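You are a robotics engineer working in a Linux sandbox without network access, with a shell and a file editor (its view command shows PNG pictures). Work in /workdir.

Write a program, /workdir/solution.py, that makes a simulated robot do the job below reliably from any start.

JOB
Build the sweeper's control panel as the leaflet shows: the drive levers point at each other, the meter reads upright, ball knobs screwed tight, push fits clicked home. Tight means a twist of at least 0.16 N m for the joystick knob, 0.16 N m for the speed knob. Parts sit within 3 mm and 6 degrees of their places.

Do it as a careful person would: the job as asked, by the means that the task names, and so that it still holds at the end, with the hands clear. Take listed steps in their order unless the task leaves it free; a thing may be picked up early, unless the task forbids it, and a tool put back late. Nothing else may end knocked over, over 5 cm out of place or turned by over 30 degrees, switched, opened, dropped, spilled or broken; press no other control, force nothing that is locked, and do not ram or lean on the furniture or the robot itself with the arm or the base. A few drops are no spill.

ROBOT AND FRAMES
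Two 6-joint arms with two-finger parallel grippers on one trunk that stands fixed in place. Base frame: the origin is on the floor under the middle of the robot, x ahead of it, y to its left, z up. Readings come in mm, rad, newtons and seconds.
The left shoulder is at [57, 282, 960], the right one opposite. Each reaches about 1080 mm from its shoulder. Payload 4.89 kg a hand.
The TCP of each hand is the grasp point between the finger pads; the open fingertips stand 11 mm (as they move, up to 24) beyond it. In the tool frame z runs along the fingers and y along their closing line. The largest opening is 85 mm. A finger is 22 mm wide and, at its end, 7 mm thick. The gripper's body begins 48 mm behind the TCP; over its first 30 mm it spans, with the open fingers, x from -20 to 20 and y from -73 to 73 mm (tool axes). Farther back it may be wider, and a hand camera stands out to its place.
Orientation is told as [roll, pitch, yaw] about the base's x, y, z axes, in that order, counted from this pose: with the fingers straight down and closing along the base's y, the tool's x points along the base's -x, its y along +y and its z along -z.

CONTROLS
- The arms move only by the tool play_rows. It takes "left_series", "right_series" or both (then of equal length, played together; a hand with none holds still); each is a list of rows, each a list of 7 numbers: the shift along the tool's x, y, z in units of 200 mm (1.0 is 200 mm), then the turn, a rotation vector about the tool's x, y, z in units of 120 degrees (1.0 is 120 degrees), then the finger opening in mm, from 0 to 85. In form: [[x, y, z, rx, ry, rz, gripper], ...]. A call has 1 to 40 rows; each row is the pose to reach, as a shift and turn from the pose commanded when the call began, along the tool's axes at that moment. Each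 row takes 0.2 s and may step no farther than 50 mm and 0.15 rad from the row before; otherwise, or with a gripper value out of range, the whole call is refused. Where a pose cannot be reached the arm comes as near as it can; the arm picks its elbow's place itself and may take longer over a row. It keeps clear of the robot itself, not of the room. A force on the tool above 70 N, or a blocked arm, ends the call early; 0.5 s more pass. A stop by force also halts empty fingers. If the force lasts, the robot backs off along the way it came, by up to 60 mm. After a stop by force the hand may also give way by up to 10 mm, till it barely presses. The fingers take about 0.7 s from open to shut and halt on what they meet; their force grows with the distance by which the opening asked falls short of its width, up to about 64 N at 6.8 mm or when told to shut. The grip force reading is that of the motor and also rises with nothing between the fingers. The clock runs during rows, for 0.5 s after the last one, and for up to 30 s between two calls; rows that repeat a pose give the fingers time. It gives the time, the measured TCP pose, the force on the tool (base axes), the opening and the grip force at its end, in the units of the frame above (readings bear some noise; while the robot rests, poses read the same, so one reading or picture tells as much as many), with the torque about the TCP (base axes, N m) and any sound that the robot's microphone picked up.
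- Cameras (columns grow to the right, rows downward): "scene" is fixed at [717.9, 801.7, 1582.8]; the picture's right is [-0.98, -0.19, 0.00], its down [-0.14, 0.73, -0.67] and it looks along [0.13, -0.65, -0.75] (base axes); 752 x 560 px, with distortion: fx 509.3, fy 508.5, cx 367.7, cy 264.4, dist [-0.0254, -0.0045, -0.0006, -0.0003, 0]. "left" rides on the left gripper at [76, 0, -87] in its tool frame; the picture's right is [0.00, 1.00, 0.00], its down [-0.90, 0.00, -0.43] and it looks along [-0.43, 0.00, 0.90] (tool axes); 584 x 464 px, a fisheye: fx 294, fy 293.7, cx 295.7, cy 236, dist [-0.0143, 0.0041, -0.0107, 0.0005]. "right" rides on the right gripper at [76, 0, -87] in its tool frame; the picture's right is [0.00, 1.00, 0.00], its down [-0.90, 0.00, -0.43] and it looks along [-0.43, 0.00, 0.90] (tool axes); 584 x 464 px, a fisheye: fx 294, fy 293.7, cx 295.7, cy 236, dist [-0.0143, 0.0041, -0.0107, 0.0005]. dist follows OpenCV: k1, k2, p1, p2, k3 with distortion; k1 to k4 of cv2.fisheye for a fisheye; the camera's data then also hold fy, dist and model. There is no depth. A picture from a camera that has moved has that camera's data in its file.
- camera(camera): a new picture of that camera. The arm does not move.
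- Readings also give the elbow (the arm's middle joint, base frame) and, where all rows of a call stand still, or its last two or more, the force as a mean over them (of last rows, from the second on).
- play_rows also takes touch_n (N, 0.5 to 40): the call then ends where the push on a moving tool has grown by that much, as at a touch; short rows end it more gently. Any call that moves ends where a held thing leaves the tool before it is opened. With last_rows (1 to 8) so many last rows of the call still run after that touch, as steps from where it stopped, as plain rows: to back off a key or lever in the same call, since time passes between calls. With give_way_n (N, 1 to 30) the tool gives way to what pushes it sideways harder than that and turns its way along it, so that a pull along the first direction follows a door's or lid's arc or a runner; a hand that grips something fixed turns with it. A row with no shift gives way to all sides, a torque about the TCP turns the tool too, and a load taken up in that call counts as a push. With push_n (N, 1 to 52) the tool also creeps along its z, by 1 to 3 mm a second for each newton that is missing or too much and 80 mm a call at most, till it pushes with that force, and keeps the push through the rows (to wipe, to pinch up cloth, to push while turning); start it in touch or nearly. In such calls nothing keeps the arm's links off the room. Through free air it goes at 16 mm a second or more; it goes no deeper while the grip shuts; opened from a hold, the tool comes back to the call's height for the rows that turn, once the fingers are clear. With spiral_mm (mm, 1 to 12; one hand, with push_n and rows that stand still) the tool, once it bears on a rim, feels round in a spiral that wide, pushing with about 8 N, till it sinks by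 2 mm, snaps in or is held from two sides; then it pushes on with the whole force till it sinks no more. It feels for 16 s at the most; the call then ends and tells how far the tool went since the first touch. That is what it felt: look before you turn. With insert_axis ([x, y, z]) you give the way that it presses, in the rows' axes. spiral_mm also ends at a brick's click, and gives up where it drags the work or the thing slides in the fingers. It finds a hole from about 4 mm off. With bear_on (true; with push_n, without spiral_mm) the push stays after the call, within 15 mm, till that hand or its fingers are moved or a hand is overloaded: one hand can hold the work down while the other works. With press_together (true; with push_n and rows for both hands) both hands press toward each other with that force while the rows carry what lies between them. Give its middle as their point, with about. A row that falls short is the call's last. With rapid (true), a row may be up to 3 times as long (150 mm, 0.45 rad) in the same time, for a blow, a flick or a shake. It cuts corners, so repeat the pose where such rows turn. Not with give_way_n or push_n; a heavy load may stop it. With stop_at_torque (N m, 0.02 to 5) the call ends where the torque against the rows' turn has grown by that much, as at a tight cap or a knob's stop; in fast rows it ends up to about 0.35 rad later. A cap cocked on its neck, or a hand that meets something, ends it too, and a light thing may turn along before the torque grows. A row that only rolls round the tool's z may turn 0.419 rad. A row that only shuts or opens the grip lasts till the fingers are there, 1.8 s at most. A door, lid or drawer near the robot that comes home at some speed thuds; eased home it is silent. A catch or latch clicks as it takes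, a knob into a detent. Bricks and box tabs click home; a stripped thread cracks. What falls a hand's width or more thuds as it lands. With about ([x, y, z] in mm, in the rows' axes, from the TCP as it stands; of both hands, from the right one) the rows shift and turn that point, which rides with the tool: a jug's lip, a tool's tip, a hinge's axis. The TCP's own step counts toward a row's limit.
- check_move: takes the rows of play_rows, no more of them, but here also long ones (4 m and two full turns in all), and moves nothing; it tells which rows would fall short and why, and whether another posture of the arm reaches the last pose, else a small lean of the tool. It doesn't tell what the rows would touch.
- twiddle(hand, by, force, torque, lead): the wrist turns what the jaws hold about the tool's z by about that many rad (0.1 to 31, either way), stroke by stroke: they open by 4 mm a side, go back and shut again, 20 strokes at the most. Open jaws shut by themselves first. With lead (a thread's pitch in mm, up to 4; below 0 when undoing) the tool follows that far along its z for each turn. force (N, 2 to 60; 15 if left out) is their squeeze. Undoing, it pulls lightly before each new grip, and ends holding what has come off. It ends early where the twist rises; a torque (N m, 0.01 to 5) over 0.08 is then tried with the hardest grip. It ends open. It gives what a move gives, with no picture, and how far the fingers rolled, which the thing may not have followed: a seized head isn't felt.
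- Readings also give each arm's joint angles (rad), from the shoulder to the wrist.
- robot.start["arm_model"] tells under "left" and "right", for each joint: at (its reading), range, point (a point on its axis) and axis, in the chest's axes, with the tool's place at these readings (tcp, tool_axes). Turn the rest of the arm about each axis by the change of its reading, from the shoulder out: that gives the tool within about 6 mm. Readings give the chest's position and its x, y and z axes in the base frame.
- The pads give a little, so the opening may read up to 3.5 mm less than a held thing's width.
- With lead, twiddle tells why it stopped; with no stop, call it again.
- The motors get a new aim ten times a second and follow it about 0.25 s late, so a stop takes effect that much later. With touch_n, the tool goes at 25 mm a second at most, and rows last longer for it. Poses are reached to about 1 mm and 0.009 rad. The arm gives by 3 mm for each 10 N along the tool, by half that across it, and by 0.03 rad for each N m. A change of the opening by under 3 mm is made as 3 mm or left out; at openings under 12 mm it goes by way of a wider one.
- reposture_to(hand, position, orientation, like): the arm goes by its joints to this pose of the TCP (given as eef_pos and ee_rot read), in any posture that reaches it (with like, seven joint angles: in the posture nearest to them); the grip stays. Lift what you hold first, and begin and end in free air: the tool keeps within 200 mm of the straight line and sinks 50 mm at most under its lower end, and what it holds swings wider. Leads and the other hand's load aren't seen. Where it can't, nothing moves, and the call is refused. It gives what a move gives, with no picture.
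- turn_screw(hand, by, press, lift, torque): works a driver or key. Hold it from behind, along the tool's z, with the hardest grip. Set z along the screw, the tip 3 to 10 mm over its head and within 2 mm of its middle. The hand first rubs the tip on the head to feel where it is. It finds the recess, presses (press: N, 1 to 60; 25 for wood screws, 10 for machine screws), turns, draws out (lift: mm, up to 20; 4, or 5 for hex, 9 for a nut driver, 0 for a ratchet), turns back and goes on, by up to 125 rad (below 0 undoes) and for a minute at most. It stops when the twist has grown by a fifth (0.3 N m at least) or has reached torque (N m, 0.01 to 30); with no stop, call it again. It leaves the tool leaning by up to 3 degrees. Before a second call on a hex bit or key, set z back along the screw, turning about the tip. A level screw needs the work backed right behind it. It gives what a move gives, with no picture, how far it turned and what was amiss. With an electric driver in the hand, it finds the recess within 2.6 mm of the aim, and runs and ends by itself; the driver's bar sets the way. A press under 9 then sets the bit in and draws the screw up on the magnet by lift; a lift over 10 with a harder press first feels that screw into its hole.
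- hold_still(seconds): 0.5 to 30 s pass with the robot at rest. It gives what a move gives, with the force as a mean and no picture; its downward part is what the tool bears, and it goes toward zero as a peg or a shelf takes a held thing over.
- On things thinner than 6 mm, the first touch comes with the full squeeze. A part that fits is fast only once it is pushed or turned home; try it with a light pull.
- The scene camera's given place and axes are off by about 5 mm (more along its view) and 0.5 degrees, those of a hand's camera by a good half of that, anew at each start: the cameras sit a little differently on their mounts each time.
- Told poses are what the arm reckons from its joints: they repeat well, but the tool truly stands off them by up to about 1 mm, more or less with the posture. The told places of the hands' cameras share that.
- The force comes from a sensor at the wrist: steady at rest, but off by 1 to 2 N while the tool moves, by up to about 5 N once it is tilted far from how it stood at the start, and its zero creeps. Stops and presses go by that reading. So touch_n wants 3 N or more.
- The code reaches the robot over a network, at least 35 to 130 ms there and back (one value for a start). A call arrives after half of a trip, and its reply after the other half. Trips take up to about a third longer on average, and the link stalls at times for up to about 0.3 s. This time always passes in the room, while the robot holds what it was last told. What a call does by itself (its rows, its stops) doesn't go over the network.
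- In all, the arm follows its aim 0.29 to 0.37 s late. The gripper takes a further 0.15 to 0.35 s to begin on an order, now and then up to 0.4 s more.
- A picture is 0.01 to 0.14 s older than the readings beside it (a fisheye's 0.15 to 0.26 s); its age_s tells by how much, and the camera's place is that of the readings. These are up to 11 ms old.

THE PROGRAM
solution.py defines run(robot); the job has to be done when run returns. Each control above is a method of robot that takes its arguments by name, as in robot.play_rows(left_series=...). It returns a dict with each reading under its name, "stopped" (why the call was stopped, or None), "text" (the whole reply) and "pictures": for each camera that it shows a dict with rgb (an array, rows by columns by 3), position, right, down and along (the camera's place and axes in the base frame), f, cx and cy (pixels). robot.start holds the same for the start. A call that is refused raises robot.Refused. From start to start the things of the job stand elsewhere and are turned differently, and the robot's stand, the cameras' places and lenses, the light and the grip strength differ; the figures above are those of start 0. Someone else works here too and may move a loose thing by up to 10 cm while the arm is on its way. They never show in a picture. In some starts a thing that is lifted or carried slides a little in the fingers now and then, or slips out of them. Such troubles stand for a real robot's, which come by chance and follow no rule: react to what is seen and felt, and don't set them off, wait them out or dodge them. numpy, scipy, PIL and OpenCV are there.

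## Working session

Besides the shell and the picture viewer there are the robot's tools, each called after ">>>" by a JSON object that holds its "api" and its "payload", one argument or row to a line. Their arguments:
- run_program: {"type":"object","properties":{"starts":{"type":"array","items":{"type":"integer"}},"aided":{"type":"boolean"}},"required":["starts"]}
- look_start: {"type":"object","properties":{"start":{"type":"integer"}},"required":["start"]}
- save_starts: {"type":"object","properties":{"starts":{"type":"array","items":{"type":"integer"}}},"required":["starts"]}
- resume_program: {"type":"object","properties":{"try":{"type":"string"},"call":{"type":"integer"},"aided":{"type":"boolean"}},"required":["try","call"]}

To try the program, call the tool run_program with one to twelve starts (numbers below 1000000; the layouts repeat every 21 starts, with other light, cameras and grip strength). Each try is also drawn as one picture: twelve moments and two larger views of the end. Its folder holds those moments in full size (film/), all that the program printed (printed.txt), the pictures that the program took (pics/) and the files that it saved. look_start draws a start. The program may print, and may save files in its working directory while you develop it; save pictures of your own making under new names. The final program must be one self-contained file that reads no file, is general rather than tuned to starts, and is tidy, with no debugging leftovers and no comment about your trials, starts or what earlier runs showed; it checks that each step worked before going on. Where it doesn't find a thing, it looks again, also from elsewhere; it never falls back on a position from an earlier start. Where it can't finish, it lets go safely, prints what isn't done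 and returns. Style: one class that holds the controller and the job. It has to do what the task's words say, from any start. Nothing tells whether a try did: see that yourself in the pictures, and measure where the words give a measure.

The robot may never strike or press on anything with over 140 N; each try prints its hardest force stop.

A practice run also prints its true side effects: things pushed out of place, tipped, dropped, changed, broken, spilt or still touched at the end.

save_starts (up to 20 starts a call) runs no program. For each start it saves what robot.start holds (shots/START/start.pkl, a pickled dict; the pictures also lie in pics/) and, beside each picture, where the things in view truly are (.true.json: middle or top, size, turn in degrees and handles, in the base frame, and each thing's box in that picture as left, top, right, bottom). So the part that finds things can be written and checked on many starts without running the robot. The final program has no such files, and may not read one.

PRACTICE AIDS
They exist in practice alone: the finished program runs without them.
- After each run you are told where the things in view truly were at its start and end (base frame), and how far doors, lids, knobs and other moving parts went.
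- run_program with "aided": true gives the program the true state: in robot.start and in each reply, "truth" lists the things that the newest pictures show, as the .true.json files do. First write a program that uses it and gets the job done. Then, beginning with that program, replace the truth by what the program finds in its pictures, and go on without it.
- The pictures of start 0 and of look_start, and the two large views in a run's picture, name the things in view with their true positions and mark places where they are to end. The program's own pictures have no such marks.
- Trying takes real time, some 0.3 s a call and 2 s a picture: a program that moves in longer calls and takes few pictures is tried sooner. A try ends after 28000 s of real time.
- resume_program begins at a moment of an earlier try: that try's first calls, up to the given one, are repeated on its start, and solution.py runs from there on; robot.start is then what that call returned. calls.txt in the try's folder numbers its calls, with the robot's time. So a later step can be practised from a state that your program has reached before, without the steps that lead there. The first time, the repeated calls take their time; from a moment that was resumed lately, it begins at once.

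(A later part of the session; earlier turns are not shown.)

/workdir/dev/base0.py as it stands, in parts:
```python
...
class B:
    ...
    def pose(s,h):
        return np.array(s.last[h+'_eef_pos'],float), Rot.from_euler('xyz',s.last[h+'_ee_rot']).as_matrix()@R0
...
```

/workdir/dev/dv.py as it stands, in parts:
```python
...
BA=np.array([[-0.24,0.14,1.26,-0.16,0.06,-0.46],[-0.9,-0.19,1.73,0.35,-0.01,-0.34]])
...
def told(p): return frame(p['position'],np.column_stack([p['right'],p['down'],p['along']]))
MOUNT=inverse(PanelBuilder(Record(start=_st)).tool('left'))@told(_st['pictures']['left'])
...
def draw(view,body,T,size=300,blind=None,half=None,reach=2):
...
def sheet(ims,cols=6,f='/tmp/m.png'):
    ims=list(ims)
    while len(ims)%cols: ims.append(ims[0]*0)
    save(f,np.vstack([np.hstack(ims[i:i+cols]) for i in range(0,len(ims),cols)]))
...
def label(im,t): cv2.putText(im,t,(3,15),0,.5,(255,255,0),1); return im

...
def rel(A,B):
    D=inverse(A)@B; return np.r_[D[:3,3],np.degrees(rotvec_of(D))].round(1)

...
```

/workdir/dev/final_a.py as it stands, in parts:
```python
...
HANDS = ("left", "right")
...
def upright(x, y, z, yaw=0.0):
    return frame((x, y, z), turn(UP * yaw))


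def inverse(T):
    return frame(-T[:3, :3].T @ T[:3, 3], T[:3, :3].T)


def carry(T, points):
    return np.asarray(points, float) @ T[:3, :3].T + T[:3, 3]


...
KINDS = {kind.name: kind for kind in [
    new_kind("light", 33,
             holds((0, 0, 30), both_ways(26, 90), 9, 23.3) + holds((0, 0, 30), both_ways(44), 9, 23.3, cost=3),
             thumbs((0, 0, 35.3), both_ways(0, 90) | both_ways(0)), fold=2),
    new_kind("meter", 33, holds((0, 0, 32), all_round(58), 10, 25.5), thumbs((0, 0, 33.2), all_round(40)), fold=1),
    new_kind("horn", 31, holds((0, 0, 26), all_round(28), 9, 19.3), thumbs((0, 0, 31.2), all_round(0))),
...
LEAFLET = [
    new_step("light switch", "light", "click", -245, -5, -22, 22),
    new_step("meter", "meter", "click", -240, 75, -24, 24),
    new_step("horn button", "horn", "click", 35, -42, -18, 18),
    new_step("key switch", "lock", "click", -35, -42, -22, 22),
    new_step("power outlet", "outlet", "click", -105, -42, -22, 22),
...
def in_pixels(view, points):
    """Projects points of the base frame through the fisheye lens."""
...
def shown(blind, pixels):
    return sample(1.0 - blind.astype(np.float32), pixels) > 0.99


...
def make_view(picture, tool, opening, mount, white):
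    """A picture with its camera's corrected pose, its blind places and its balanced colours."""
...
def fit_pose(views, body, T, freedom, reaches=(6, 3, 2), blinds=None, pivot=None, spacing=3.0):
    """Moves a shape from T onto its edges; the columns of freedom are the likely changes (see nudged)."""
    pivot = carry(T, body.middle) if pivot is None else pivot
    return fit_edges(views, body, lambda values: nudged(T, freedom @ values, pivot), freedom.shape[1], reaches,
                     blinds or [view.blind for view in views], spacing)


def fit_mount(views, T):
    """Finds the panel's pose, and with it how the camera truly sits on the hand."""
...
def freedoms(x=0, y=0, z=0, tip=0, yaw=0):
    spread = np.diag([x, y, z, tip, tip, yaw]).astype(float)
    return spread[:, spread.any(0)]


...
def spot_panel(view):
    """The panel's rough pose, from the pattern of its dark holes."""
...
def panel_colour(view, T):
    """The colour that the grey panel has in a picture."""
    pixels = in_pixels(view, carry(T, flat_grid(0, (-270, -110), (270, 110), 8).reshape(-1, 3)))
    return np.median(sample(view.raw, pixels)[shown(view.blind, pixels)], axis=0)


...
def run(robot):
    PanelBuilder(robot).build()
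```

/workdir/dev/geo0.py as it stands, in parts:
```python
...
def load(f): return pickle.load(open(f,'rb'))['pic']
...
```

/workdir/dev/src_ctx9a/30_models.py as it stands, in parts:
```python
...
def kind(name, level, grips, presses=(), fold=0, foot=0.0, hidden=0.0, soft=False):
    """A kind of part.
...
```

>>> {"api": "run_program", "payload": {
  "starts": [118,119,120,121,122,123,124,125,126,127]
}}

```text
start 118: the program ran to its end; ended at 1431 s after 481 calls; force stops 0; side effects: none; picture: runs/034_start118/film.png
truly, at the start (base frame, mm): control panel middle [796.0, 18.0, 819.0], turned -92.0 degrees; drive lever middle [876.0, 463.0, 835.0], turned -95.0 degrees; lever seal middle [768.0, 467.0, 755.0], turned -77.0 degrees; drive lever middle [936.0, 457.0, 835.0], turned -95.0 degrees; lever seal middle [771.0, 352.0, 755.0], turned -106.0 degrees; joystick boot middle [800.0, -509.0, 769.0], turned -86.0 degrees; grab bar middle [1110.0, -240.0, 822.0], turned -92.0 degrees; grab bar middle [1040.0, -238.0, 822.0], turned -92.0 degrees; hand rest middle [994.0, 442.0, 812.0], turned -95.0 degrees; battery meter middle [672.0, 514.0, 767.0], turned -108.0 degrees; light switch middle [664.0, 372.0, 768.0], turned -91.0 degrees; horn button middle [719.0, -371.0, 766.0], turned -80.0 degrees; key switch middle [635.0, -348.0, 766.0], turned -84.0 degrees; ignition key middle [667.0, -448.0, 775.0], turned -103.0 degrees; power outlet middle [775.0, -317.0, 765.0], turned -123.0 degrees; outlet cover middle [846.0, -446.0, 760.0], turned -106.0 degrees
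truly, at the end (base frame, mm): control panel middle [796.0, 18.0, 819.0], turned -92.0 degrees; drive lever middle [795.0, -22.0, 842.0], turned 88.0 degrees; lever seal middle [801.0, 189.0, 795.0], turned -92.0 degrees; drive lever middle [798.0, 129.0, 842.0], turned -92.0 degrees; lever seal middle [793.0, -81.0, 795.0], turned -92.0 degrees; joystick boot middle [780.0, -182.0, 809.0], turned -59.0 degrees; grab bar middle [712.0, 56.0, 828.0], turned -92.0 degrees; grab bar middle [882.0, 51.0, 828.0], turned -92.0 degrees; hand rest middle [705.0, -179.0, 819.0], turned -91.0 degrees; battery meter middle [877.0, 256.0, 783.0], turned -93.0 degrees; light switch middle [798.0, 263.0, 786.0], turned -92.0 degrees; horn button middle [753.0, -16.0, 789.0], turned -42.0 degrees; key switch middle [755.0, 54.0, 784.0], turned -93.0 degrees; ignition key middle [755.0, 55.0, 805.0], turned -92.0 degrees; power outlet middle [757.0, 124.0, 784.0], turned -95.0 degrees; outlet cover middle [757.0, 124.0, 800.0], turned -62.0 degrees
light switch: it slipped out of the fingers
horn button: it is not where it was
brake handle: it slipped out of the fingers
brake handle: it slipped out of the fingers
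The panel is built.

start 119: the program ran to its end; ended at 1236 s after 417 calls; force stops 0; side effects: none; picture: runs/034_start119/film.png
truly, at the start (base frame, mm): control panel middle [813.0, -4.0, 819.0], turned -90.0 degrees; drive lever middle [910.0, 429.0, 835.0], turned -97.0 degrees; lever seal middle [811.0, 528.0, 755.0], turned -71.0 degrees; drive lever middle [969.0, 421.0, 835.0], turned -97.0 degrees; lever seal middle [767.0, 427.0, 755.0], turned -112.0 degrees; joystick boot middle [820.0, -520.0, 769.0], turned -105.0 degrees; grab bar middle [1112.0, -213.0, 822.0], turned -98.0 degrees; grab bar middle [1043.0, -204.0, 822.0], turned -98.0 degrees; hand rest middle [1027.0, 404.0, 812.0], turned -97.0 degrees; battery meter middle [713.0, 529.0, 767.0], turned -91.0 degrees; light switch middle [647.0, 364.0, 768.0], turned -98.0 degrees; horn button middle [728.0, -380.0, 766.0], turned -108.0 degrees; key switch middle [642.0, -427.0, 766.0], turned -101.0 degrees; ignition key middle [704.0, -479.0, 775.0], turned -87.0 degrees; power outlet middle [640.0, -360.0, 765.0], turned -85.0 degrees; outlet cover middle [763.0, -438.0, 760.0], turned -89.0 degrees
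truly, at the end (base frame, mm): control panel middle [813.0, -4.0, 819.0], turned -90.0 degrees; drive lever middle [813.0, -45.0, 842.0], turned 90.0 degrees; lever seal middle [813.0, -104.0, 795.0], turned -89.0 degrees; drive lever middle [812.0, 106.0, 842.0], turned -90.0 degrees; lever seal middle [812.0, 166.0, 795.0], turned -90.0 degrees; joystick boot middle [803.0, -204.0, 809.0], turned -89.0 degrees; grab bar middle [727.0, 30.0, 828.0], turned -90.0 degrees; grab bar middle [897.0, 31.0, 828.0], turned -90.0 degrees; hand rest middle [728.0, -205.0, 819.0], turned -90.0 degrees; battery meter middle [887.0, 236.0, 783.0], turned -90.0 degrees; light switch middle [807.0, 241.0, 786.0], turned -90.0 degrees; horn button middle [771.0, -40.0, 789.0], turned -78.0 degrees; key switch middle [770.0, 30.0, 784.0], turned -90.0 degrees; ignition key middle [770.0, 31.0, 805.0], turned -90.0 degrees; power outlet middle [770.0, 100.0, 784.0], turned -56.0 degrees; outlet cover middle [770.0, 100.0, 800.0], turned -45.0 degrees
hand rest: it slipped out of the fingers
The panel is built.

start 120: the program ran to its end; ended at 1159 s after 389 calls; force stops 0; side effects: none; picture: runs/034_start120/film.png
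truly, at the start (base frame, mm): control panel middle [852.0, 15.0, 819.0], turned -90.0 degrees; drive lever middle [900.0, 497.0, 835.0], turned -110.0 degrees; lever seal middle [669.0, 360.0, 755.0], turned -108.0 degrees; drive lever middle [956.0, 476.0, 835.0], turned -110.0 degrees; lever seal middle [781.0, 368.0, 755.0], turned -69.0 degrees; joystick boot middle [785.0, -511.0, 769.0], turned -64.0 degrees; grab bar middle [1122.0, -187.0, 822.0], turned -81.0 degrees; grab bar middle [1053.0, -198.0, 822.0], turned -81.0 degrees; hand rest middle [1009.0, 446.0, 812.0], turned -110.0 degrees; battery meter middle [693.0, 524.0, 767.0], turned -87.0 degrees; light switch middle [657.0, 424.0, 768.0], turned -86.0 degrees; horn button middle [645.0, -253.0, 766.0], turned -118.0 degrees; key switch middle [749.0, -303.0, 766.0], turned -91.0 degrees; ignition key middle [647.0, -534.0, 775.0], turned -103.0 degrees; power outlet middle [744.0, -374.0, 765.0], turned -87.0 degrees; outlet cover middle [656.0, -328.0, 760.0], turned -74.0 degrees
truly, at the end (base frame, mm): control panel middle [852.0, 14.0, 819.0], turned -90.0 degrees; drive lever middle [852.0, -26.0, 842.0], turned 90.0 degrees; lever seal middle [853.0, 184.0, 795.0], turned -90.0 degrees; drive lever middle [853.0, 125.0, 842.0], turned -90.0 degrees; lever seal middle [851.0, -85.0, 795.0], turned -90.0 degrees; joystick boot middle [840.0, -185.0, 809.0], turned -32.0 degrees; grab bar middle [767.0, 50.0, 828.0], turned -90.0 degrees; grab bar middle [937.0, 49.0, 828.0], turned -90.0 degrees; hand rest middle [766.0, -185.0, 819.0], turned -90.0 degrees; battery meter middle [928.0, 254.0, 783.0], turned -90.0 degrees; light switch middle [848.0, 260.0, 786.0], turned -90.0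 degrees; horn button middle [810.0, -20.0, 789.0], turned -104.0 degrees; key switch middle [810.0, 50.0, 784.0], turned -90.0 degrees; ignition key middle [810.0, 50.0, 805.0], turned -91.0 degrees; power outlet middle [811.0, 120.0, 784.0], turned -57.0 degrees; outlet cover middle [811.0, 120.0, 800.0], turned -45.0 degrees
The panel is built.

start 121: the program ran to its end; ended at 1098 s after 388 calls; force stops 0; side effects: none; picture: runs/034_start121/film.png
truly, at the start (base frame, mm): control panel middle [791.0, 2.0, 819.0], turned -91.0 degrees; drive lever middle [880.0, 441.0, 835.0], turned -82.0 degrees; lever seal middle [790.0, 480.0, 755.0], turned -86.0 degrees; drive lever middle [940.0, 449.0, 835.0], turned -82.0 degrees; lever seal middle [778.0, 334.0, 755.0], turned -96.0 degrees; joystick boot middle [835.0, -537.0, 769.0], turned -96.0 degrees; grab bar middle [1114.0, -225.0, 822.0], turned -112.0 degrees; grab bar middle [1049.0, -199.0, 822.0], turned -112.0 degrees; hand rest middle [1000.0, 447.0, 812.0], turned -82.0 degrees; battery meter middle [709.0, 514.0, 767.0], turned -81.0 degrees; light switch middle [718.0, 398.0, 768.0], turned -100.0 degrees; horn button middle [685.0, -351.0, 766.0], turned -100.0 degrees; key switch middle [707.0, -430.0, 766.0], turned -99.0 degrees; ignition key middle [699.0, -511.0, 775.0], turned -75.0 degrees; power outlet middle [772.0, -360.0, 765.0], turned -112.0 degrees; outlet cover middle [779.0, -452.0, 760.0], turned -122.0 degrees
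truly, at the end (base frame, mm): control panel middle [791.0, 2.0, 819.0], turned -91.0 degrees; drive lever middle [791.0, -38.0, 842.0], turned 89.0 degrees; lever seal middle [789.0, -98.0, 795.0], turned -91.0 degrees; drive lever middle [793.0, 113.0, 842.0], turned -91.0 degrees; lever seal middle [794.0, 173.0, 795.0], turned -91.0 degrees; joystick boot middle [777.0, -197.0, 809.0], turned -61.0 degrees; grab bar middle [707.0, 39.0, 828.0], turned -91.0 degrees; grab bar middle [877.0, 36.0, 828.0], turned -91.0 degrees; hand rest middle [702.0, -196.0, 819.0], turned -91.0 degrees; battery meter middle [871.0, 241.0, 783.0], turned -91.0 degrees; light switch middle [791.0, 247.0, 786.0], turned -92.0 degrees; horn button middle [748.0, -32.0, 789.0], turned -71.0 degrees; key switch middle [750.0, 38.0, 784.0], turned -91.0 degrees; ignition key middle [750.0, 39.0, 805.0], turned -91.0 degrees; power outlet middle [751.0, 108.0, 784.0], turned -83.0 degrees; outlet cover middle [751.0, 108.0, 800.0], turned -78.0 degrees
The panel is built.

start 122: the program ran to its end; ended at 1185 s after 402 calls; force stops 0; side effects: none; picture: runs/034_start122/film.png
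truly, at the start (base frame, mm): control panel middle [811.0, 7.0, 819.0], turned -88.0 degrees; drive lever middle [889.0, 456.0, 835.0], turned -72.0 degrees; lever seal middle [758.0, 465.0, 755.0], turned -108.0 degrees; drive lever middle [946.0, 475.0, 835.0], turned -72.0 degrees; lever seal middle [774.0, 366.0, 755.0], turned -77.0 degrees; joystick boot middle [819.0, -503.0, 769.0], turned -87.0 degrees; grab bar middle [1073.0, -205.0, 822.0], turned -85.0 degrees; grab bar middle [1004.0, -211.0, 822.0], turned -85.0 degrees; hand rest middle [1006.0, 483.0, 812.0], turned -72.0 degrees; battery meter middle [664.0, 513.0, 767.0], turned -73.0 degrees; light switch middle [658.0, 363.0, 768.0], turned -101.0 degrees; horn button middle [657.0, -316.0, 766.0], turned -92.0 degrees; key switch middle [659.0, -436.0, 766.0], turned -97.0 degrees; ignition key middle [716.0, -503.0, 775.0], turned -68.0 degrees; power outlet middle [777.0, -370.0, 765.0], turned -82.0 degrees; outlet cover middle [791.0, -425.0, 760.0], turned -96.0 degrees
truly, at the end (base frame, mm): control panel middle [811.0, 7.0, 819.0], turned -88.0 degrees; drive lever middle [813.0, -33.0, 842.0], turned 92.0 degrees; lever seal middle [806.0, 178.0, 795.0], turned -88.0 degrees; drive lever middle [808.0, 118.0, 842.0], turned -88.0 degrees; lever seal middle [815.0, -92.0, 795.0], turned -88.0 degrees; joystick boot middle [808.0, -193.0, 809.0], turned -72.0 degrees; grab bar middle [725.0, 40.0, 828.0], turned -88.0 degrees; grab bar middle [895.0, 45.0, 828.0], turned -88.0 degrees; hand rest middle [733.0, -195.0, 819.0], turned -88.0 degrees; battery meter middle [878.0, 250.0, 783.0], turned -88.0 degrees; light switch middle [798.0, 252.0, 786.0], turned -87.0 degrees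; horn button middle [770.0, -29.0, 789.0], turned -75.0 degrees; key switch middle [768.0, 41.0, 784.0], turned -88.0 degrees; ignition key middle [768.0, 41.0, 805.0], turned -88.0 degrees; power outlet middle [766.0, 111.0, 784.0], turned -51.0 degrees; outlet cover middle [766.0, 111.0, 800.0], turned -49.0 degrees
The panel is built.

start 123: the program ran to its end; ended at 1109 s after 386 calls; force stops 0; side effects: none; picture: runs/034_start123/film.png
truly, at the start (base frame, mm): control panel middle [830.0, 32.0, 819.0], turned -89.0 degrees; drive lever middle [911.0, 486.0, 835.0], turned -99.0 degrees; lever seal middle [821.0, 514.0, 755.0], turned -81.0 degrees; drive lever middle [970.0, 477.0, 835.0], turned -99.0 degrees; lever seal middle [812.0, 376.0, 755.0], turned -96.0 degrees; joystick boot middle [791.0, -553.0, 769.0], turned -83.0 degrees; grab bar middle [1115.0, -196.0, 822.0], turned -103.0 degrees; grab bar middle [1047.0, -181.0, 822.0], turned -103.0 degrees; hand rest middle [1028.0, 457.0, 812.0], turned -99.0 degrees; battery meter middle [675.0, 491.0, 767.0], turned -69.0 degrees; light switch middle [711.0, 405.0, 768.0], turned -76.0 degrees; horn button middle [690.0, -377.0, 766.0], turned -62.0 degrees; key switch middle [716.0, -431.0, 766.0], turned -103.0 degrees; ignition key middle [683.0, -524.0, 775.0], turned -112.0 degrees; power outlet middle [825.0, -348.0, 765.0], turned -92.0 degrees; outlet cover middle [763.0, -333.0, 760.0], turned -55.0 degrees
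truly, at the end (base frame, mm): control panel middle [830.0, 32.0, 819.0], turned -89.0 degrees; drive lever middle [830.0, -9.0, 842.0], turned 91.0 degrees; lever seal middle [832.0, -68.0, 795.0], turned -89.0 degrees; drive lever middle [829.0, 143.0, 842.0], turned -89.0 degrees; lever seal middle [827.0, 202.0, 795.0], turned -89.0 degrees; joystick boot middle [823.0, -168.0, 809.0], turned -53.0 degrees; grab bar middle [744.0, 66.0, 828.0], turned -89.0 degrees; grab bar middle [914.0, 68.0, 828.0], turned -89.0 degrees; hand rest middle [748.0, -169.0, 819.0], turned -89.0 degrees; battery meter middle [901.0, 273.0, 783.0], turned -89.0 degrees; light switch middle [821.0, 277.0, 786.0], turned -89.0 degrees; horn button middle [788.0, -4.0, 789.0], turned -31.0 degrees; key switch middle [787.0, 66.0, 784.0], turned -90.0 degrees; ignition key middle [787.0, 66.0, 805.0], turned -90.0 degrees; power outlet middle [786.0, 136.0, 784.0], turned -62.0 degrees; outlet cover middle [786.0, 136.0, 800.0], turned -25.0 degrees
The panel is built.

start 124: the program ran to its end; ended at 1280 s after 449 calls; force stops 0; side effects: none; picture: runs/034_start124/film.png
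truly, at the start (base frame, mm): control panel middle [840.0, 22.0, 819.0], turned -89.0 degrees; drive lever middle [885.0, 485.0, 835.0], turned -77.0 degrees; lever seal middle [788.0, 514.0, 755.0], turned -80.0 degrees; drive lever middle [944.0, 499.0, 835.0], turned -77.0 degrees; lever seal middle [762.0, 417.0, 755.0], turned -80.0 degrees; joystick boot middle [785.0, -550.0, 769.0], turned -71.0 degrees; grab bar middle [1120.0, -243.0, 822.0], turned -97.0 degrees; grab bar middle [1050.0, -233.0, 822.0], turned -97.0 degrees; hand rest middle [1005.0, 502.0, 812.0], turned -77.0 degrees; battery meter middle [668.0, 461.0, 767.0], turned -60.0 degrees; light switch middle [655.0, 303.0, 768.0], turned -108.0 degrees; horn button middle [694.0, -347.0, 766.0], turned -97.0 degrees; key switch middle [639.0, -382.0, 766.0], turned -85.0 degrees; ignition key middle [671.0, -558.0, 775.0], turned -121.0 degrees; power outlet middle [670.0, -252.0, 765.0], turned -81.0 degrees; outlet cover middle [763.0, -477.0, 760.0], turned -72.0 degrees
truly, at the end (base frame, mm): control panel middle [840.0, 22.0, 819.0], turned -89.0 degrees; drive lever middle [840.0, -19.0, 842.0], turned 91.0 degrees; lever seal middle [841.0, -78.0, 795.0], turned -89.0 degrees; drive lever middle [838.0, 133.0, 842.0], turned -89.0 degrees; lever seal middle [838.0, 193.0, 795.0], turned -89.0 degrees; joystick boot middle [832.0, -178.0, 809.0], turned -44.0 degrees; grab bar middle [754.0, 56.0, 828.0], turned -89.0 degrees; grab bar middle [924.0, 58.0, 828.0], turned -89.0 degrees; hand rest middle [757.0, -179.0, 819.0], turned -89.0 degrees; battery meter middle [912.0, 263.0, 783.0], turned -89.0 degrees; light switch middle [832.0, 267.0, 786.0], turned -89.0 degrees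; horn button middle [798.0, -13.0, 789.0], turned -67.0 degrees; key switch middle [797.0, 57.0, 784.0], turned -89.0 degrees; ignition key middle [797.0, 57.0, 805.0], turned -89.0 degrees; power outlet middle [797.0, 127.0, 784.0], turned -51.0 degrees; outlet cover middle [797.0, 127.0, 800.0], turned -26.0 degrees
key switch: it is not where it was
The panel is built.

start 125: the program ran to its end; ended at 1149 s after 380 calls; force stops 0; side effects: none; picture: runs/034_start125/film.png
truly, at the start (base frame, mm): control panel middle [792.0, -29.0, 819.0], turned -94.0 degrees; drive lever middle [893.0, 457.0, 835.0], turned -97.0 degrees; lever seal middle [784.0, 485.0, 755.0], turned -69.0 degrees; drive lever middle [953.0, 450.0, 835.0], turned -97.0 degrees; lever seal middle [672.0, 371.0, 755.0], turned -115.0 degrees; joystick boot middle [819.0, -521.0, 769.0], turned -86.0 degrees; grab bar middle [1107.0, -232.0, 822.0], turned -89.0 degrees; grab bar middle [1037.0, -234.0, 822.0], turned -89.0 degrees; hand rest middle [1011.0, 432.0, 812.0], turned -97.0 degrees; battery meter middle [685.0, 466.0, 767.0], turned -60.0 degrees; light switch middle [746.0, 303.0, 768.0], turned -74.0 degrees; horn button middle [650.0, -355.0, 766.0], turned -84.0 degrees; key switch middle [701.0, -438.0, 766.0], turned -98.0 degrees; ignition key middle [657.0, -508.0, 775.0], turned -122.0 degrees; power outlet middle [741.0, -381.0, 765.0], turned -87.0 degrees; outlet cover middle [833.0, -433.0, 760.0], turned -109.0 degrees
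truly, at the end (base frame, mm): control panel middle [792.0, -29.0, 819.0], turned -94.0 degrees; drive lever middle [789.0, -70.0, 842.0], turned 86.0 degrees; lever seal middle [785.0, -129.0, 795.0], turned -94.0 degrees; drive lever middle [799.0, 81.0, 842.0], turned -94.0 degrees; lever seal middle [803.0, 140.0, 795.0], turned -94.0 degrees; joystick boot middle [769.0, -228.0, 809.0], turned -60.0 degrees; grab bar middle [709.0, 11.0, 828.0], turned -94.0 degrees; grab bar middle [879.0, 0.0, 828.0], turned -94.0 degrees; hand rest middle [694.0, -223.0, 819.0], turned -94.0 degrees; battery meter middle [882.0, 205.0, 783.0], turned -94.0 degrees; light switch middle [803.0, 215.0, 786.0], turned -94.0 degrees; horn button middle [747.0, -62.0, 789.0], turned -58.0 degrees; key switch middle [752.0, 8.0, 784.0], turned -94.0 degrees; ignition key middle [752.0, 8.0, 805.0], turned -94.0 degrees; power outlet middle [757.0, 78.0, 784.0], turned -46.0 degrees; outlet cover middle [757.0, 78.0, 800.0], turned -68.0 degrees
The panel is built.

start 126: the program ran to its end; ended at 1165 s after 401 calls; force stops 0; side effects: none; picture: runs/034_start126/film.png
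truly, at the start (base frame, mm): control panel middle [834.0, 6.0, 819.0], turned -87.0 degrees; drive lever middle [877.0, 469.0, 835.0], turned -85.0 degrees; lever seal middle [762.0, 515.0, 755.0], turned -98.0 degrees; drive lever middle [937.0, 474.0, 835.0], turned -85.0 degrees; lever seal middle [763.0, 425.0, 755.0], turned -114.0 degrees; joystick boot middle [794.0, -563.0, 769.0], turned -81.0 degrees; grab bar middle [1116.0, -186.0, 822.0], turned -86.0 degrees; grab bar middle [1046.0, -191.0, 822.0], turned -86.0 degrees; hand rest middle [998.0, 469.0, 812.0], turned -85.0 degrees; battery meter middle [682.0, 465.0, 767.0], turned -88.0 degrees; light switch middle [652.0, 336.0, 768.0], turned -116.0 degrees; horn button middle [646.0, -353.0, 766.0], turned -73.0 degrees; key switch middle [647.0, -415.0, 766.0], turned -86.0 degrees; ignition key middle [678.0, -514.0, 775.0], turned -70.0 degrees; power outlet middle [814.0, -365.0, 765.0], turned -91.0 degrees; outlet cover middle [798.0, -433.0, 760.0], turned -66.0 degrees
truly, at the end (base frame, mm): control panel middle [834.0, 6.0, 819.0], turned -87.0 degrees; drive lever middle [837.0, -35.0, 842.0], turned 93.0 degrees; lever seal middle [824.0, 175.0, 795.0], turned -87.0 degrees; drive lever middle [828.0, 116.0, 842.0], turned -87.0 degrees; lever seal middle [840.0, -94.0, 796.0], turned -87.0 degrees; joystick boot middle [837.0, -195.0, 809.0], turned -47.0 degrees; grab bar middle [747.0, 36.0, 828.0], turned -87.0 degrees; grab bar middle [917.0, 46.0, 828.0], turned -87.0 degrees; hand rest middle [761.0, -199.0, 819.0], turned -87.0 degrees; battery meter middle [895.0, 250.0, 783.0], turned -87.0 degrees; light switch middle [815.0, 250.0, 786.0], turned -87.0 degrees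; horn button middle [794.0, -32.0, 789.0], turned -55.0 degrees; key switch middle [790.0, 38.0, 784.0], turned -86.0 degrees; ignition key middle [790.0, 38.0, 805.0], turned -87.0 degrees; power outlet middle [786.0, 108.0, 784.0], turned -58.0 degrees; outlet cover middle [786.0, 108.0, 800.0], turned -33.0 degrees
The panel is built.

start 127: the program ran to its end; ended at 1260 s after 415 calls; force stops 0; side effects: none; picture: runs/034_start127/film.png
truly, at the start (base frame, mm): control panel middle [820.0, 32.0, 819.0], turned -89.0 degrees; drive lever middle [878.0, 461.0, 835.0], turned -96.0 degrees; lever seal middle [786.0, 481.0, 755.0], turned -71.0 degrees; drive lever middle [937.0, 454.0, 835.0], turned -96.0 degrees; lever seal middle [790.0, 379.0, 755.0], turned -118.0 degrees; joystick boot middle [814.0, -551.0, 769.0], turned -107.0 degrees; grab bar middle [1127.0, -213.0, 822.0], turned -93.0 degrees; grab bar middle [1057.0, -209.0, 822.0], turned -93.0 degrees; hand rest middle [996.0, 437.0, 812.0], turned -96.0 degrees; battery meter middle [662.0, 461.0, 767.0], turned -66.0 degrees; light switch middle [697.0, 390.0, 768.0], turned -89.0 degrees; horn button middle [670.0, -339.0, 766.0], turned -101.0 degrees; key switch middle [660.0, -412.0, 766.0], turned -106.0 degrees; ignition key middle [723.0, -543.0, 775.0], turned -94.0 degrees; power outlet middle [797.0, -304.0, 765.0], turned -81.0 degrees; outlet cover middle [736.0, -447.0, 760.0], turned -87.0 degrees
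truly, at the end (base frame, mm): control panel middle [820.0, 31.0, 819.0], turned -89.0 degrees; drive lever middle [821.0, -9.0, 842.0], turned 91.0 degrees; lever seal middle [818.0, 202.0, 795.0], turned -89.0 degrees; drive lever middle [819.0, 142.0, 842.0], turned -89.0 degrees; lever seal middle [822.0, -68.0, 795.0], turned -89.0 degrees; joystick boot middle [813.0, -169.0, 809.0], turned -74.0 degrees; grab bar middle [735.0, 65.0, 828.0], turned -89.0 degrees; grab bar middle [905.0, 68.0, 828.0], turned -89.0 degrees; hand rest middle [739.0, -170.0, 819.0], turned -89.0 degrees; battery meter middle [891.0, 273.0, 783.0], turned -89.0 degrees; light switch middle [811.0, 276.0, 786.0], turned -89.0 degrees; horn button middle [779.0, -4.0, 789.0], turned -85.0 degrees; key switch middle [778.0, 66.0, 784.0], turned -88.0 degrees; ignition key middle [778.0, 66.0, 805.0], turned -89.0 degrees; power outlet middle [776.0, 136.0, 784.0], turned -50.0 degrees; outlet cover middle [776.0, 136.0, 800.0], turned -42.0 degrees
The panel is built.
```

```bash
cd /workdir; ls runs/034_start118 runs/034_start118/film; ls runs/034_start118/pics | tail -4; cat > dev/chk.py <<'E'
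import numpy as np
# panel | leverR seal leverL seal boot barF barB rest meter light horn lock key outlet cover  (x,y,z,yaw)
D={
118:"796 18 819 -92|795 -22 842 88|801 189 795 -92|798 129 842 -92|793 -81 795 -92|780 -182 809 -59|712 56 828 -92|882 51 828 -92|705 -179 819 -91|877 256 783 -93|798 263 786 -92|753 -16 789 -42|755 54 784 -93|755 55 805 -92|757 124 784 -95|757 124 800 -62",
119:"813 -4 819 -90|813 -45 842 90|812 166 795 -90|812 106 842 -90|813 -104 795 -89|803 -204 809 -89|727 30 828 -90|897 31 828 -90|728 -205 819 -90|887 236 783 -90|807 241 786 -90|771 -40 789 -78|770 30 784 -90|770 31 805 -90|770 100 784 -56|770 100 800 -45",
120:"852 14 819 -90|852 -26 842 90|853 184 795 -90|853 125 842 -90|851 -85 795 -90|840 -185 809 -32|767 50 828 -90|937 49 828 -90|766 -185 819 -90|928 254 783 -90|848 260 786 -90|810 -20 789 -104|810 50 784 -90|810 50 805 -91|811 120 784 -57|811 120 800 -45",
121:"791 2 819 -91|791 -38 842 89|794 173 795 -91|793 113 842 -91|789 -98 795 -91|777 -197 809 -61|707 39 828 -91|877 36 828 -91|702 -196 819 -91|871 241 783 -91|791 247 786 -92|748 -32 789 -71|750 38 784 -91|750 39 805 -91|751 108 784 -83|751 108 800 -78",
122:"811 7 819 -88|813 -33 842 92|806 178 795 -88|808 118 842 -88|815 -92 795 -88|808 -193 809 -72|725 40 828 -88|895 45 828 -88|733 -195 819 -88|878 250 783 -88|798 252 786 -87|770 -29 789 -75|768 41 784 -88|768 41 805 -88|766 111 784 -51|766 111 800 -49",
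123:"830 32 819 -89|830 -9 842 91|827 202 795 -89|829 143 842 -89|832 -68 795 -89|823 -168 809 -53|744 66 828 -89|914 68 828 -89|748 -169 819 -89|901 273 783 -89|821 277 786 -89|788 -4 789 -31|787 66 784 -90|787 66 805 -90|786 136 784 -62|786 136 800 -25",
124:"840 22 819 -89|840 -19 842 91|838 193 795 -89|838 133 842 -89|841 -78 795 -89|832 -178 809 -44|754 56 828 -89|924 58 828 -89|757 -179 819 -89|912 263 783 -89|832 267 786 -89|798 -13 789 -67|797 57 784 -89|797 57 805 -89|797 127 784 -51|797 127 800 -26",
125:"792 -29 819 -94|789 -70 842 86|803 140 795 -94|799 81 842 -94|785 -129 795 -94|769 -228 809 -60|709 11 828 -94|879 0 828 -94|694 -223 819 -94|882 205 783 -94|803 215 786 -94|747 -62 789 -58|752 8 784 -94|752 8 805 -94|757 78 784 -46|757 78 800 -68",
126:"834 6 819 -87|837 -35 842 93|824 175 795 -87|828 116 842 -87|840 -94 796 -87|837 -195 809 -47|747 36 828 -87|917 46 828 -87|761 -199 819 -87|895 250 783 -87|815 250 786 -87|794 -32 789 -55|790 38 784 -86|790 38 805 -87|786 108 784 -58|786 108 800 -33",
127:"820 31 819 -89|821 -9 842 91|818 202 795 -89|819 142 842 -89|822 -68 795 -89|813 -169 809 -74|735 65 828 -89|905 68 828 -89|739 -170 819 -89|891 273 783 -89|811 276 786 -89|779 -4 789 -85|778 66 784 -88|778 66 805 -89|776 136 784 -50|776 136 800 -42"}
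N='leverR sealL leverL sealR boot barF barB rest meter light horn lock key outlet cover'.split()
G=np.array([(40.5,0),(-170,0),(-110.5,0),(100,0),(200,-10),(-35,-85),(-35,85),(200,-85),(-240,75),(-245,-5),(35,-42),(-35,-42),(-35,-42),(-105,-42),(-105,-42)],float)
Z=[842,795,842,795,809,828,828,819,783,786,789,784,805,784,800]; dirn=[0,1,2,3,5,6,7,8,9,11,12]
for s,t in D.items():
    A=np.array([r.split() for r in t.split('|')],float); P,A=A[0],A[1:]
    best=None
    for d in np.linspace(-.5,.5,11):
        a=np.radians(P[3]+d); R=np.array([[np.cos(a),-np.sin(a)],[np.sin(a),np.cos(a)]])
        e=np.linalg.norm((A[:,:2]-P[:2])@R-G,axis=1)
        if best is None or (e**2).sum()<(best**2).sum(): best=e
    y=A[:,3]-P[3]; y[0]-=180
    print(s,'xy',N[best.argmax()],best.max().round(1),'z',np.abs(A[:,2]-Z).max(),'yaw',np.abs(y[dirn]).max())
E
python dev/chk.py; python - <<'E'
from PIL import Image
print(Image.open('/workdir/runs/034_start118/film.png').size)
E
```

```text
runs/034_start118:
calls.txt
film
film.png
pics
printed.txt
solution.py

runs/034_start118/film:
00_0s.png
01_41s.png
02_81s.png
03_133s.png
04_197s.png
05_287s.png
06_358s.png
07_501s.png
08_833s.png
09_1076s.png
10_1259s.png
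11_1431s.png
533_right.json
533_right.png
535_right.json
535_right.png
118 xy leverL 1.2 z 0.0 yaw 1.0
119 xy rest 1.2 z 0.0 yaw 1.0
120 xy light 1.2 z 0.0 yaw 1.0
121 xy key 1.2 z 0.0 yaw 1.0
122 xy sealL 1.3 z 0.0 yaw 1.0
123 xy leverL 0.9 z 0.0 yaw 1.0
124 xy sealL 1.0 z 0.0 yaw 0.0
125 xy horn 1.1 z 0.0 yaw 0.0
126 xy boot 1.4 z 1.0 yaw 1.0
127 xy sealL 1.2 z 0.0 yaw 1.0
(1280, 1000)
```

View /workdir/runs/034_start118/film.png

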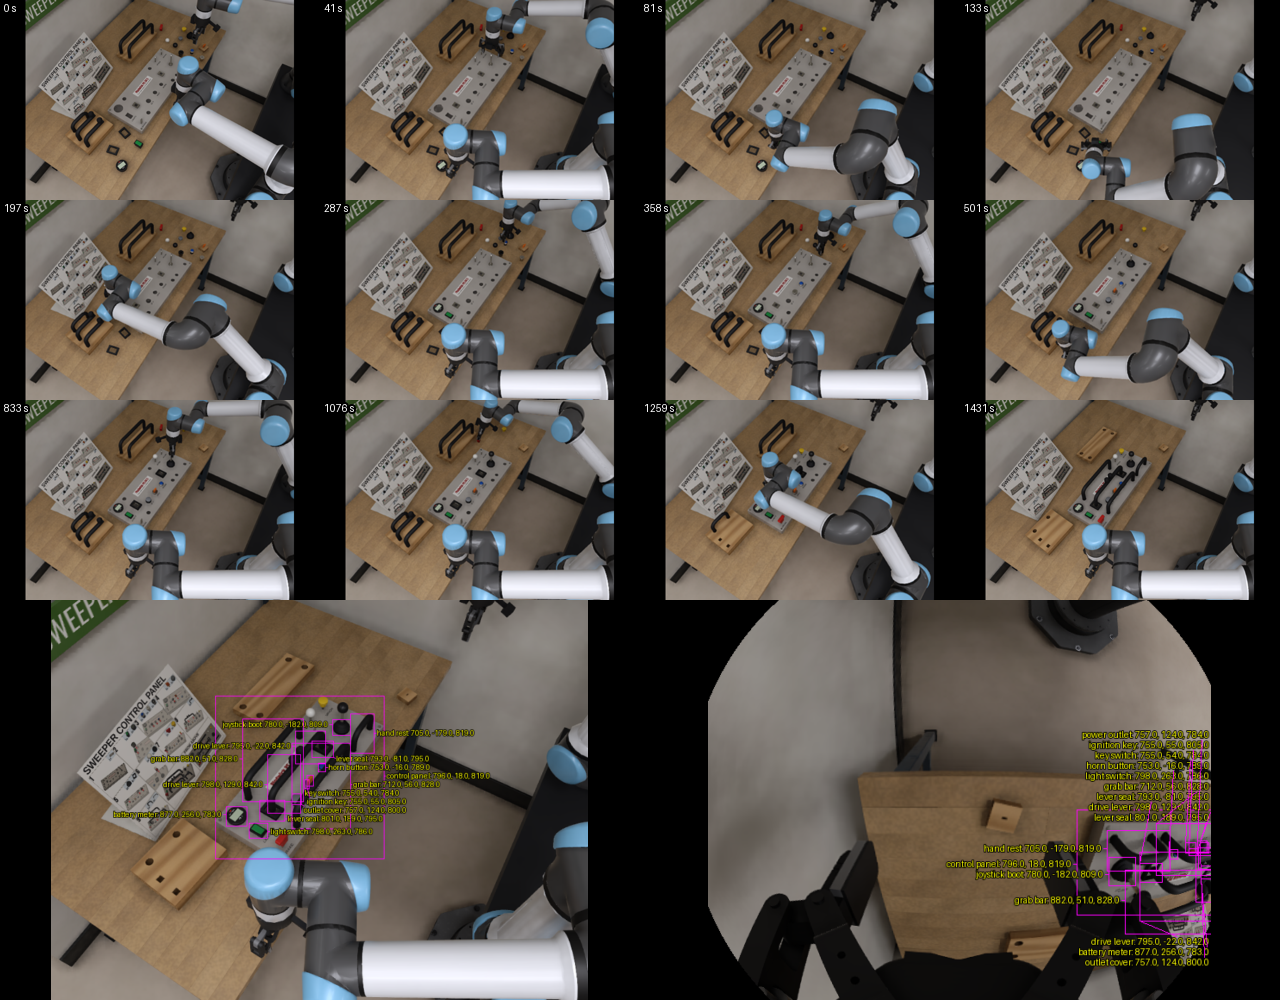

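```bash
cd /workdir/dev; export OMP_NUM_THREADS=1 OPENBLAS_NUM_THREADS=1; cat > t60.py <<'E'
from dv import *
import json,os
from PIL import Image
PN={118:(796,18,-92),119:(813,-4,-90),120:(852,14,-90),121:(791,2,-91),122:(811,7,-88),123:(830,32,-89),124:(840,22,-89),125:(792,-29,-94),126:(834,6,-87),127:(820,31,-89)}
STEP={s.kind.name:s for s in LEAFLET}
ims=[]
for s,(x,y,a) in PN.items():
    P=upright(x,y,790,np.radians(a)); fs=sorted(glob.glob(f'/workdir/runs/034_start{s}/pics/*.png'))[-16:]
    vs=[]
    for f in fs:
        j=json.load(open(f[:-4]+'.json')); j['rgb']=np.array(Image.open(f).convert('RGB'))
        vs.append(make_view(j,told(j)@inverse(MOUNT),85,BA[int('right' in f)],np.full(3,135.)))
    line=[]
    for k in ('speed','joystick','broom','brake'):
        T=P@STEP[k].place; body=KINDS[k].body; c=carry(T,body.middle)
        good=[v for v in vs if np.linalg.norm(v.pose[:3,3]-c)<420 and shown(v.blind,in_pixels(v,carry(T,body.points))).mean()>.9]
        fits=[(fit_pose([v],body,T,freedoms(1,1,4,1,2*(k=='brake')),(6,3,2)),v) for v in good]
        fits.sort(key=lambda q:-q[0].support*q[0].seen)
        f,v=fits[0]; ims.append(label(draw(v,body,T,130),f'{s} {k[:5]}'))
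        line.append(f'{k} dz {np.median([rel(T,g.pose)[2] for g,_ in fits[:3]]):+.1f} s{f.support:.2f}')
    print(s,' | '.join(line))
sheet(ims,8)
E
python t60.py; grep -c twiddle ../runs/034_start1*/calls.txt
```

```text
118 speed dz -1.7 s0.98 | joystick dz -2.3 s0.99 | broom dz -1.9 s0.66 | brake dz -1.2 s0.93
119 speed dz -0.4 s0.98 | joystick dz -3.3 s0.97 | broom dz -1.8 s0.87 | brake dz +3.1 s0.93
120 speed dz -6.3 s0.60 | joystick dz -1.1 s0.34 | broom dz -5.9 s0.68 | brake dz -1.3 s0.92
121 speed dz -2.2 s0.98 | joystick dz -0.9 s0.97 | broom dz -2.0 s0.93 | brake dz -5.5 s0.90
122 speed dz -1.2 s0.83 | joystick dz -3.6 s0.37 | broom dz -2.1 s0.53 | brake dz +0.8 s0.78
123 speed dz -0.3 s0.97 | joystick dz -1.9 s0.97 | broom dz -1.5 s0.91 | brake dz +1.2 s0.84
124 speed dz -2.2 s0.94 | joystick dz -2.1 s0.97 | broom dz -0.9 s0.60 | brake dz -3.9 s0.93
125 speed dz -2.8 s0.94 | joystick dz -1.5 s0.98 | broom dz -1.9 s0.83 | brake dz -1.9 s0.79
126 speed dz +1.7 s0.97 | joystick dz +1.6 s0.98 | broom dz -3.2 s0.69 | brake dz -2.9 s0.89
127 speed dz +0.7 s0.78 | joystick dz -1.6 s0.92 | broom dz -0.1 s0.67 | brake dz -0.7 s0.87
../runs/034_start118/calls.txt:6
../runs/034_start119/calls.txt:6
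../runs/034_start120/calls.txt:6
../runs/034_start121/calls.txt:6
../runs/034_start122/calls.txt:6
../runs/034_start123/calls.txt:6
../runs/034_start124/calls.txt:6
../runs/034_start125/calls.txt:6
../runs/034_start126/calls.txt:6
../runs/034_start127/calls.txt:6
```

View /tmp/m.png

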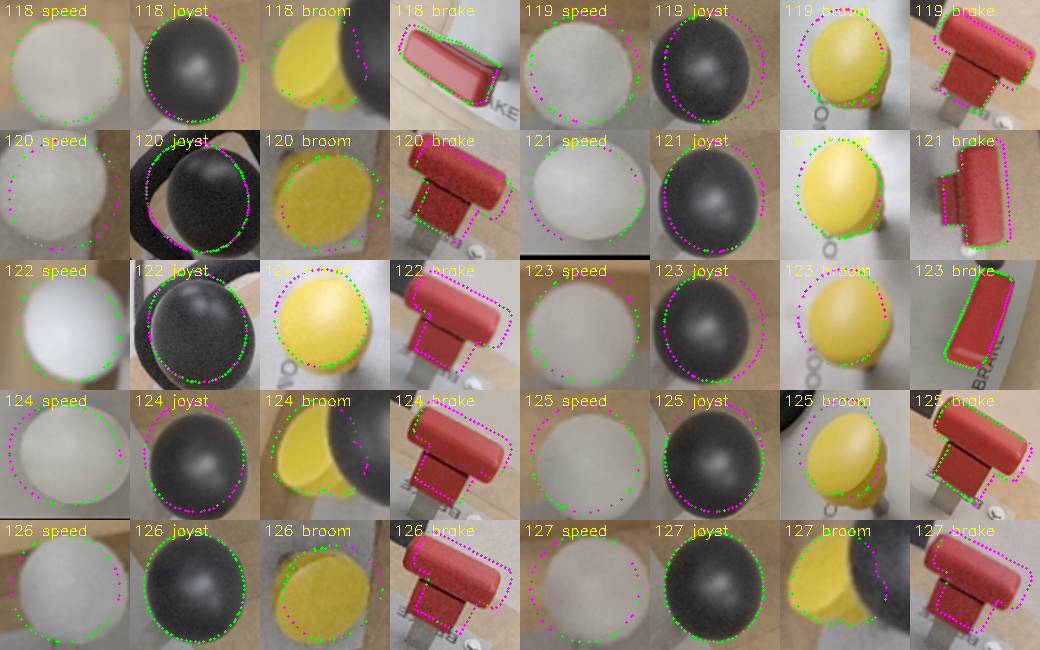

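```bash
cd /workdir/dev; export OMP_NUM_THREADS=1 OPENBLAS_NUM_THREADS=1; ls ../runs/034_start120/pics/*.png | head -24 | xargs -n1 basename | tr '\n' ' '; cat > t61.py <<'E'
from dv import *
import json,os,sys
from PIL import Image
from multiprocessing import Pool
STEP={s.kind.name:s for s in LEAFLET}
def V(f,m,w):
    j=json.load(open(f[:-4]+'.json')); j['rgb']=np.array(Image.open(f).convert('RGB'))
    return make_view(j,told(j)@inverse(MOUNT),85,m,w)
def one(run):
    fs=[f for f in sorted(glob.glob(f'/workdir/runs/{run}/pics/*.png')) if not os.path.basename(f).startswith('000') and 'scene' not in f]
    cal={}
    for h in HANDS:
        own=[f for f in fs if h in os.path.basename(f)][:4]
        v=V(own[0],np.zeros(6),np.full(3,128.)); rough=spot_panel(v); w=panel_colour(v,rough)
        fit,m=fit_mount([V(f,np.zeros(6),w) for f in own],rough); cal[h]=m,w,fit.pose
    vs=[]
    for f in fs[-18:]:
        h='left' if 'left' in os.path.basename(f) else 'right'; v=V(f,*cal[h][:2]); v.pose=inverse(cal[h][2])@v.pose; vs.append(v)
    line,ims=[],[]
    for k in ('speed','joystick','broom','brake'):
        T=STEP[k].place; body=KINDS[k].body; c=carry(T,body.middle)
        good=[v for v in vs if np.linalg.norm(v.pose[:3,3]-c)<420 and shown(v.blind,in_pixels(v,carry(T,body.points))).mean()>.9]
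        fits=[(fit_pose([v],body,T,freedoms(1,1,4,1,2*(k=='brake')),(6,3,2)),v) for v in good]
        fits.sort(key=lambda q:-q[0].support*q[0].seen)
        f=fit_pose([v for _,v in fits[:4]],body,T,freedoms(3,3,4,1,3*(k=='brake')),(6,3,2)); r=rel(T,f.pose)
        ims.append(label(draw(fits[0][1],body,T,130),f'{run[-3:]} {k[:5]}'))
        line.append(f'{k} {r[:3]}'+(f' yaw {r[5]}' if k=='brake' else '')+f' s{f.support:.2f}')
    return run+' '+' | '.join(line),ims
R=Pool(4).map(one,[os.path.basename(r) for r in sorted(glob.glob('/workdir/runs/'+sys.argv[1]))])
print(*[r[0] for r in R],sep='\n'); sheet([i for r in R for i in r[1]],8)
E
echo; python t61.py '034_*'
```

```text
000_left.png 000_right.png 000_scene.png 004_left.png 006_left.png 010_left.png 013_left.png 015_left.png 018_left.png 020_left.png 024_right.png 027_right.png 031_right.png 034_right.png 036_right.png 039_right.png 041_right.png 044_right.png 048_left.png 056_left.png 068_left.png 077_left.png 081_left.png 094_right.png 
034_start118 speed [-0.4  0.4  0.1] s0.79 | joystick [-0.3  0.4 -1. ] s0.71 | broom [ 0.2  0.5 -0.2] s0.43 | brake [0.2 1.5 0.2] yaw -0.5 s0.94
034_start119 speed [ 0.2  0.5 -0.5] s0.91 | joystick [ 0.   0.2 -0.9] s0.70 | broom [-0.4  0.   0.3] s0.79 | brake [ 0.4  0.9 -0.4] yaw 0.2 s0.84
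034_start120 speed [-0.2 -1.3  0.8] s0.89 | joystick [-0.2 -1.3 -0.7] s0.57 | broom [ 0.3 -1.3  0.1] s0.80 | brake [0.4 1.1 0.5] yaw 0.6 s0.90
034_start121 speed [-0.3 -0.4  0.4] s0.90 | joystick [-0.3 -0.  -1.2] s0.82 | broom [-0.2  0.5  0.3] s0.64 | brake [ 0.2  0.6 -1.1] yaw 0.3 s0.88
034_start122 speed [ 0.  -0.2  0.1] s0.78 | joystick [-0.1 -0.  -1. ] s0.82 | broom [-0.2 -0.3 -0.3] s0.53 | brake [ 0.2  0.9 -0.8] yaw -0.4 s0.89
034_start123 speed [-0.2 -0.5  0.5] s0.76 | joystick [-0.5 -0.1 -1.1] s0.70 | broom [-0.6  0.5  0.5] s0.68 | brake [0.8 1.4 0.3] yaw 0.2 s0.86
034_start124 speed [ 0.  -0.7  0.3] s0.84 | joystick [ 0.2 -0.3 -0.6] s0.61 | broom [ 0.4 -0.5  0.4] s0.72 | brake [ 0.2  1.  -0.3] yaw -1.0 s0.88
034_start125 speed [ 0.1 -0.1  0.3] s0.92 | joystick [-1.  -0.4 -0.4] s0.76 | broom [ 0.3 -0.1 -0.2] s0.83 | brake [-0.1  1.2 -0.2] yaw -0.5 s0.92
034_start126 speed [ 0.3 -0.9  0.4] s0.87 | joystick [-0.7 -0.4 -0.2] s0.53 | broom [ 0.  -0.8  0.4] s0.64 | brake [ 0.1  1.2 -0. ] yaw -0.7 s0.92
034_start127 speed [ 0.2  0.5 -0. ] s0.89 | joystick [-0.5  0.1 -0.5] s0.72 | broom [ 0.1 -1.1  0. ] s0.36 | brake [ 0.1  0.7 -0.1] yaw -1.4 s0.91
```

View /tmp/m.png

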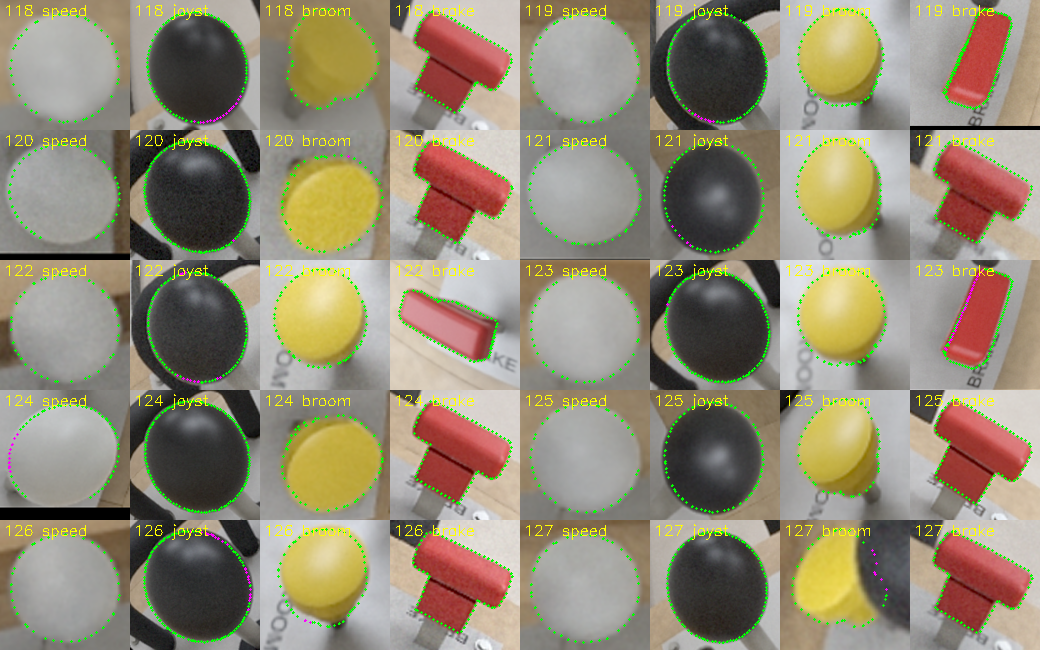

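```bash
cd /workdir; md5sum solution.py runs/034_start1{18,27}/solution.py; grep -n "^import\|^from\|^class " solution.py; grep -niE "trial|truth|debug|pickle|open\(|imwrite|layout|start [0-9]|earlier|todo" solution.py; cat runs/034_start1*/printed.txt | sort | uniq -c
```

```text
4870761dd90007e06823000f9f41085a  solution.py
4870761dd90007e06823000f9f41085a  runs/034_start118/solution.py
4870761dd90007e06823000f9f41085a  runs/034_start127/solution.py
7:from functools import lru_cache, partial
8:from itertools import product
9:from types import SimpleNamespace as Record
11:import cv2
12:import numpy as np
13:from scipy.ndimage import gaussian_filter1d
14:from scipy.spatial import ConvexHull
15:from scipy.spatial.transform import Rotation
1110:class Trouble(Exception):
1114:class PanelBuilder:
802:        def misfit(trial):
803:            T = arrange(trial)
     10 The panel is built.
      2 brake handle: it slipped out of the fingers
      1 hand rest: it slipped out of the fingers
      1 horn button: it is not where it was
      1 key switch: it is not where it was
      1 light switch: it slipped out of the fingers
```

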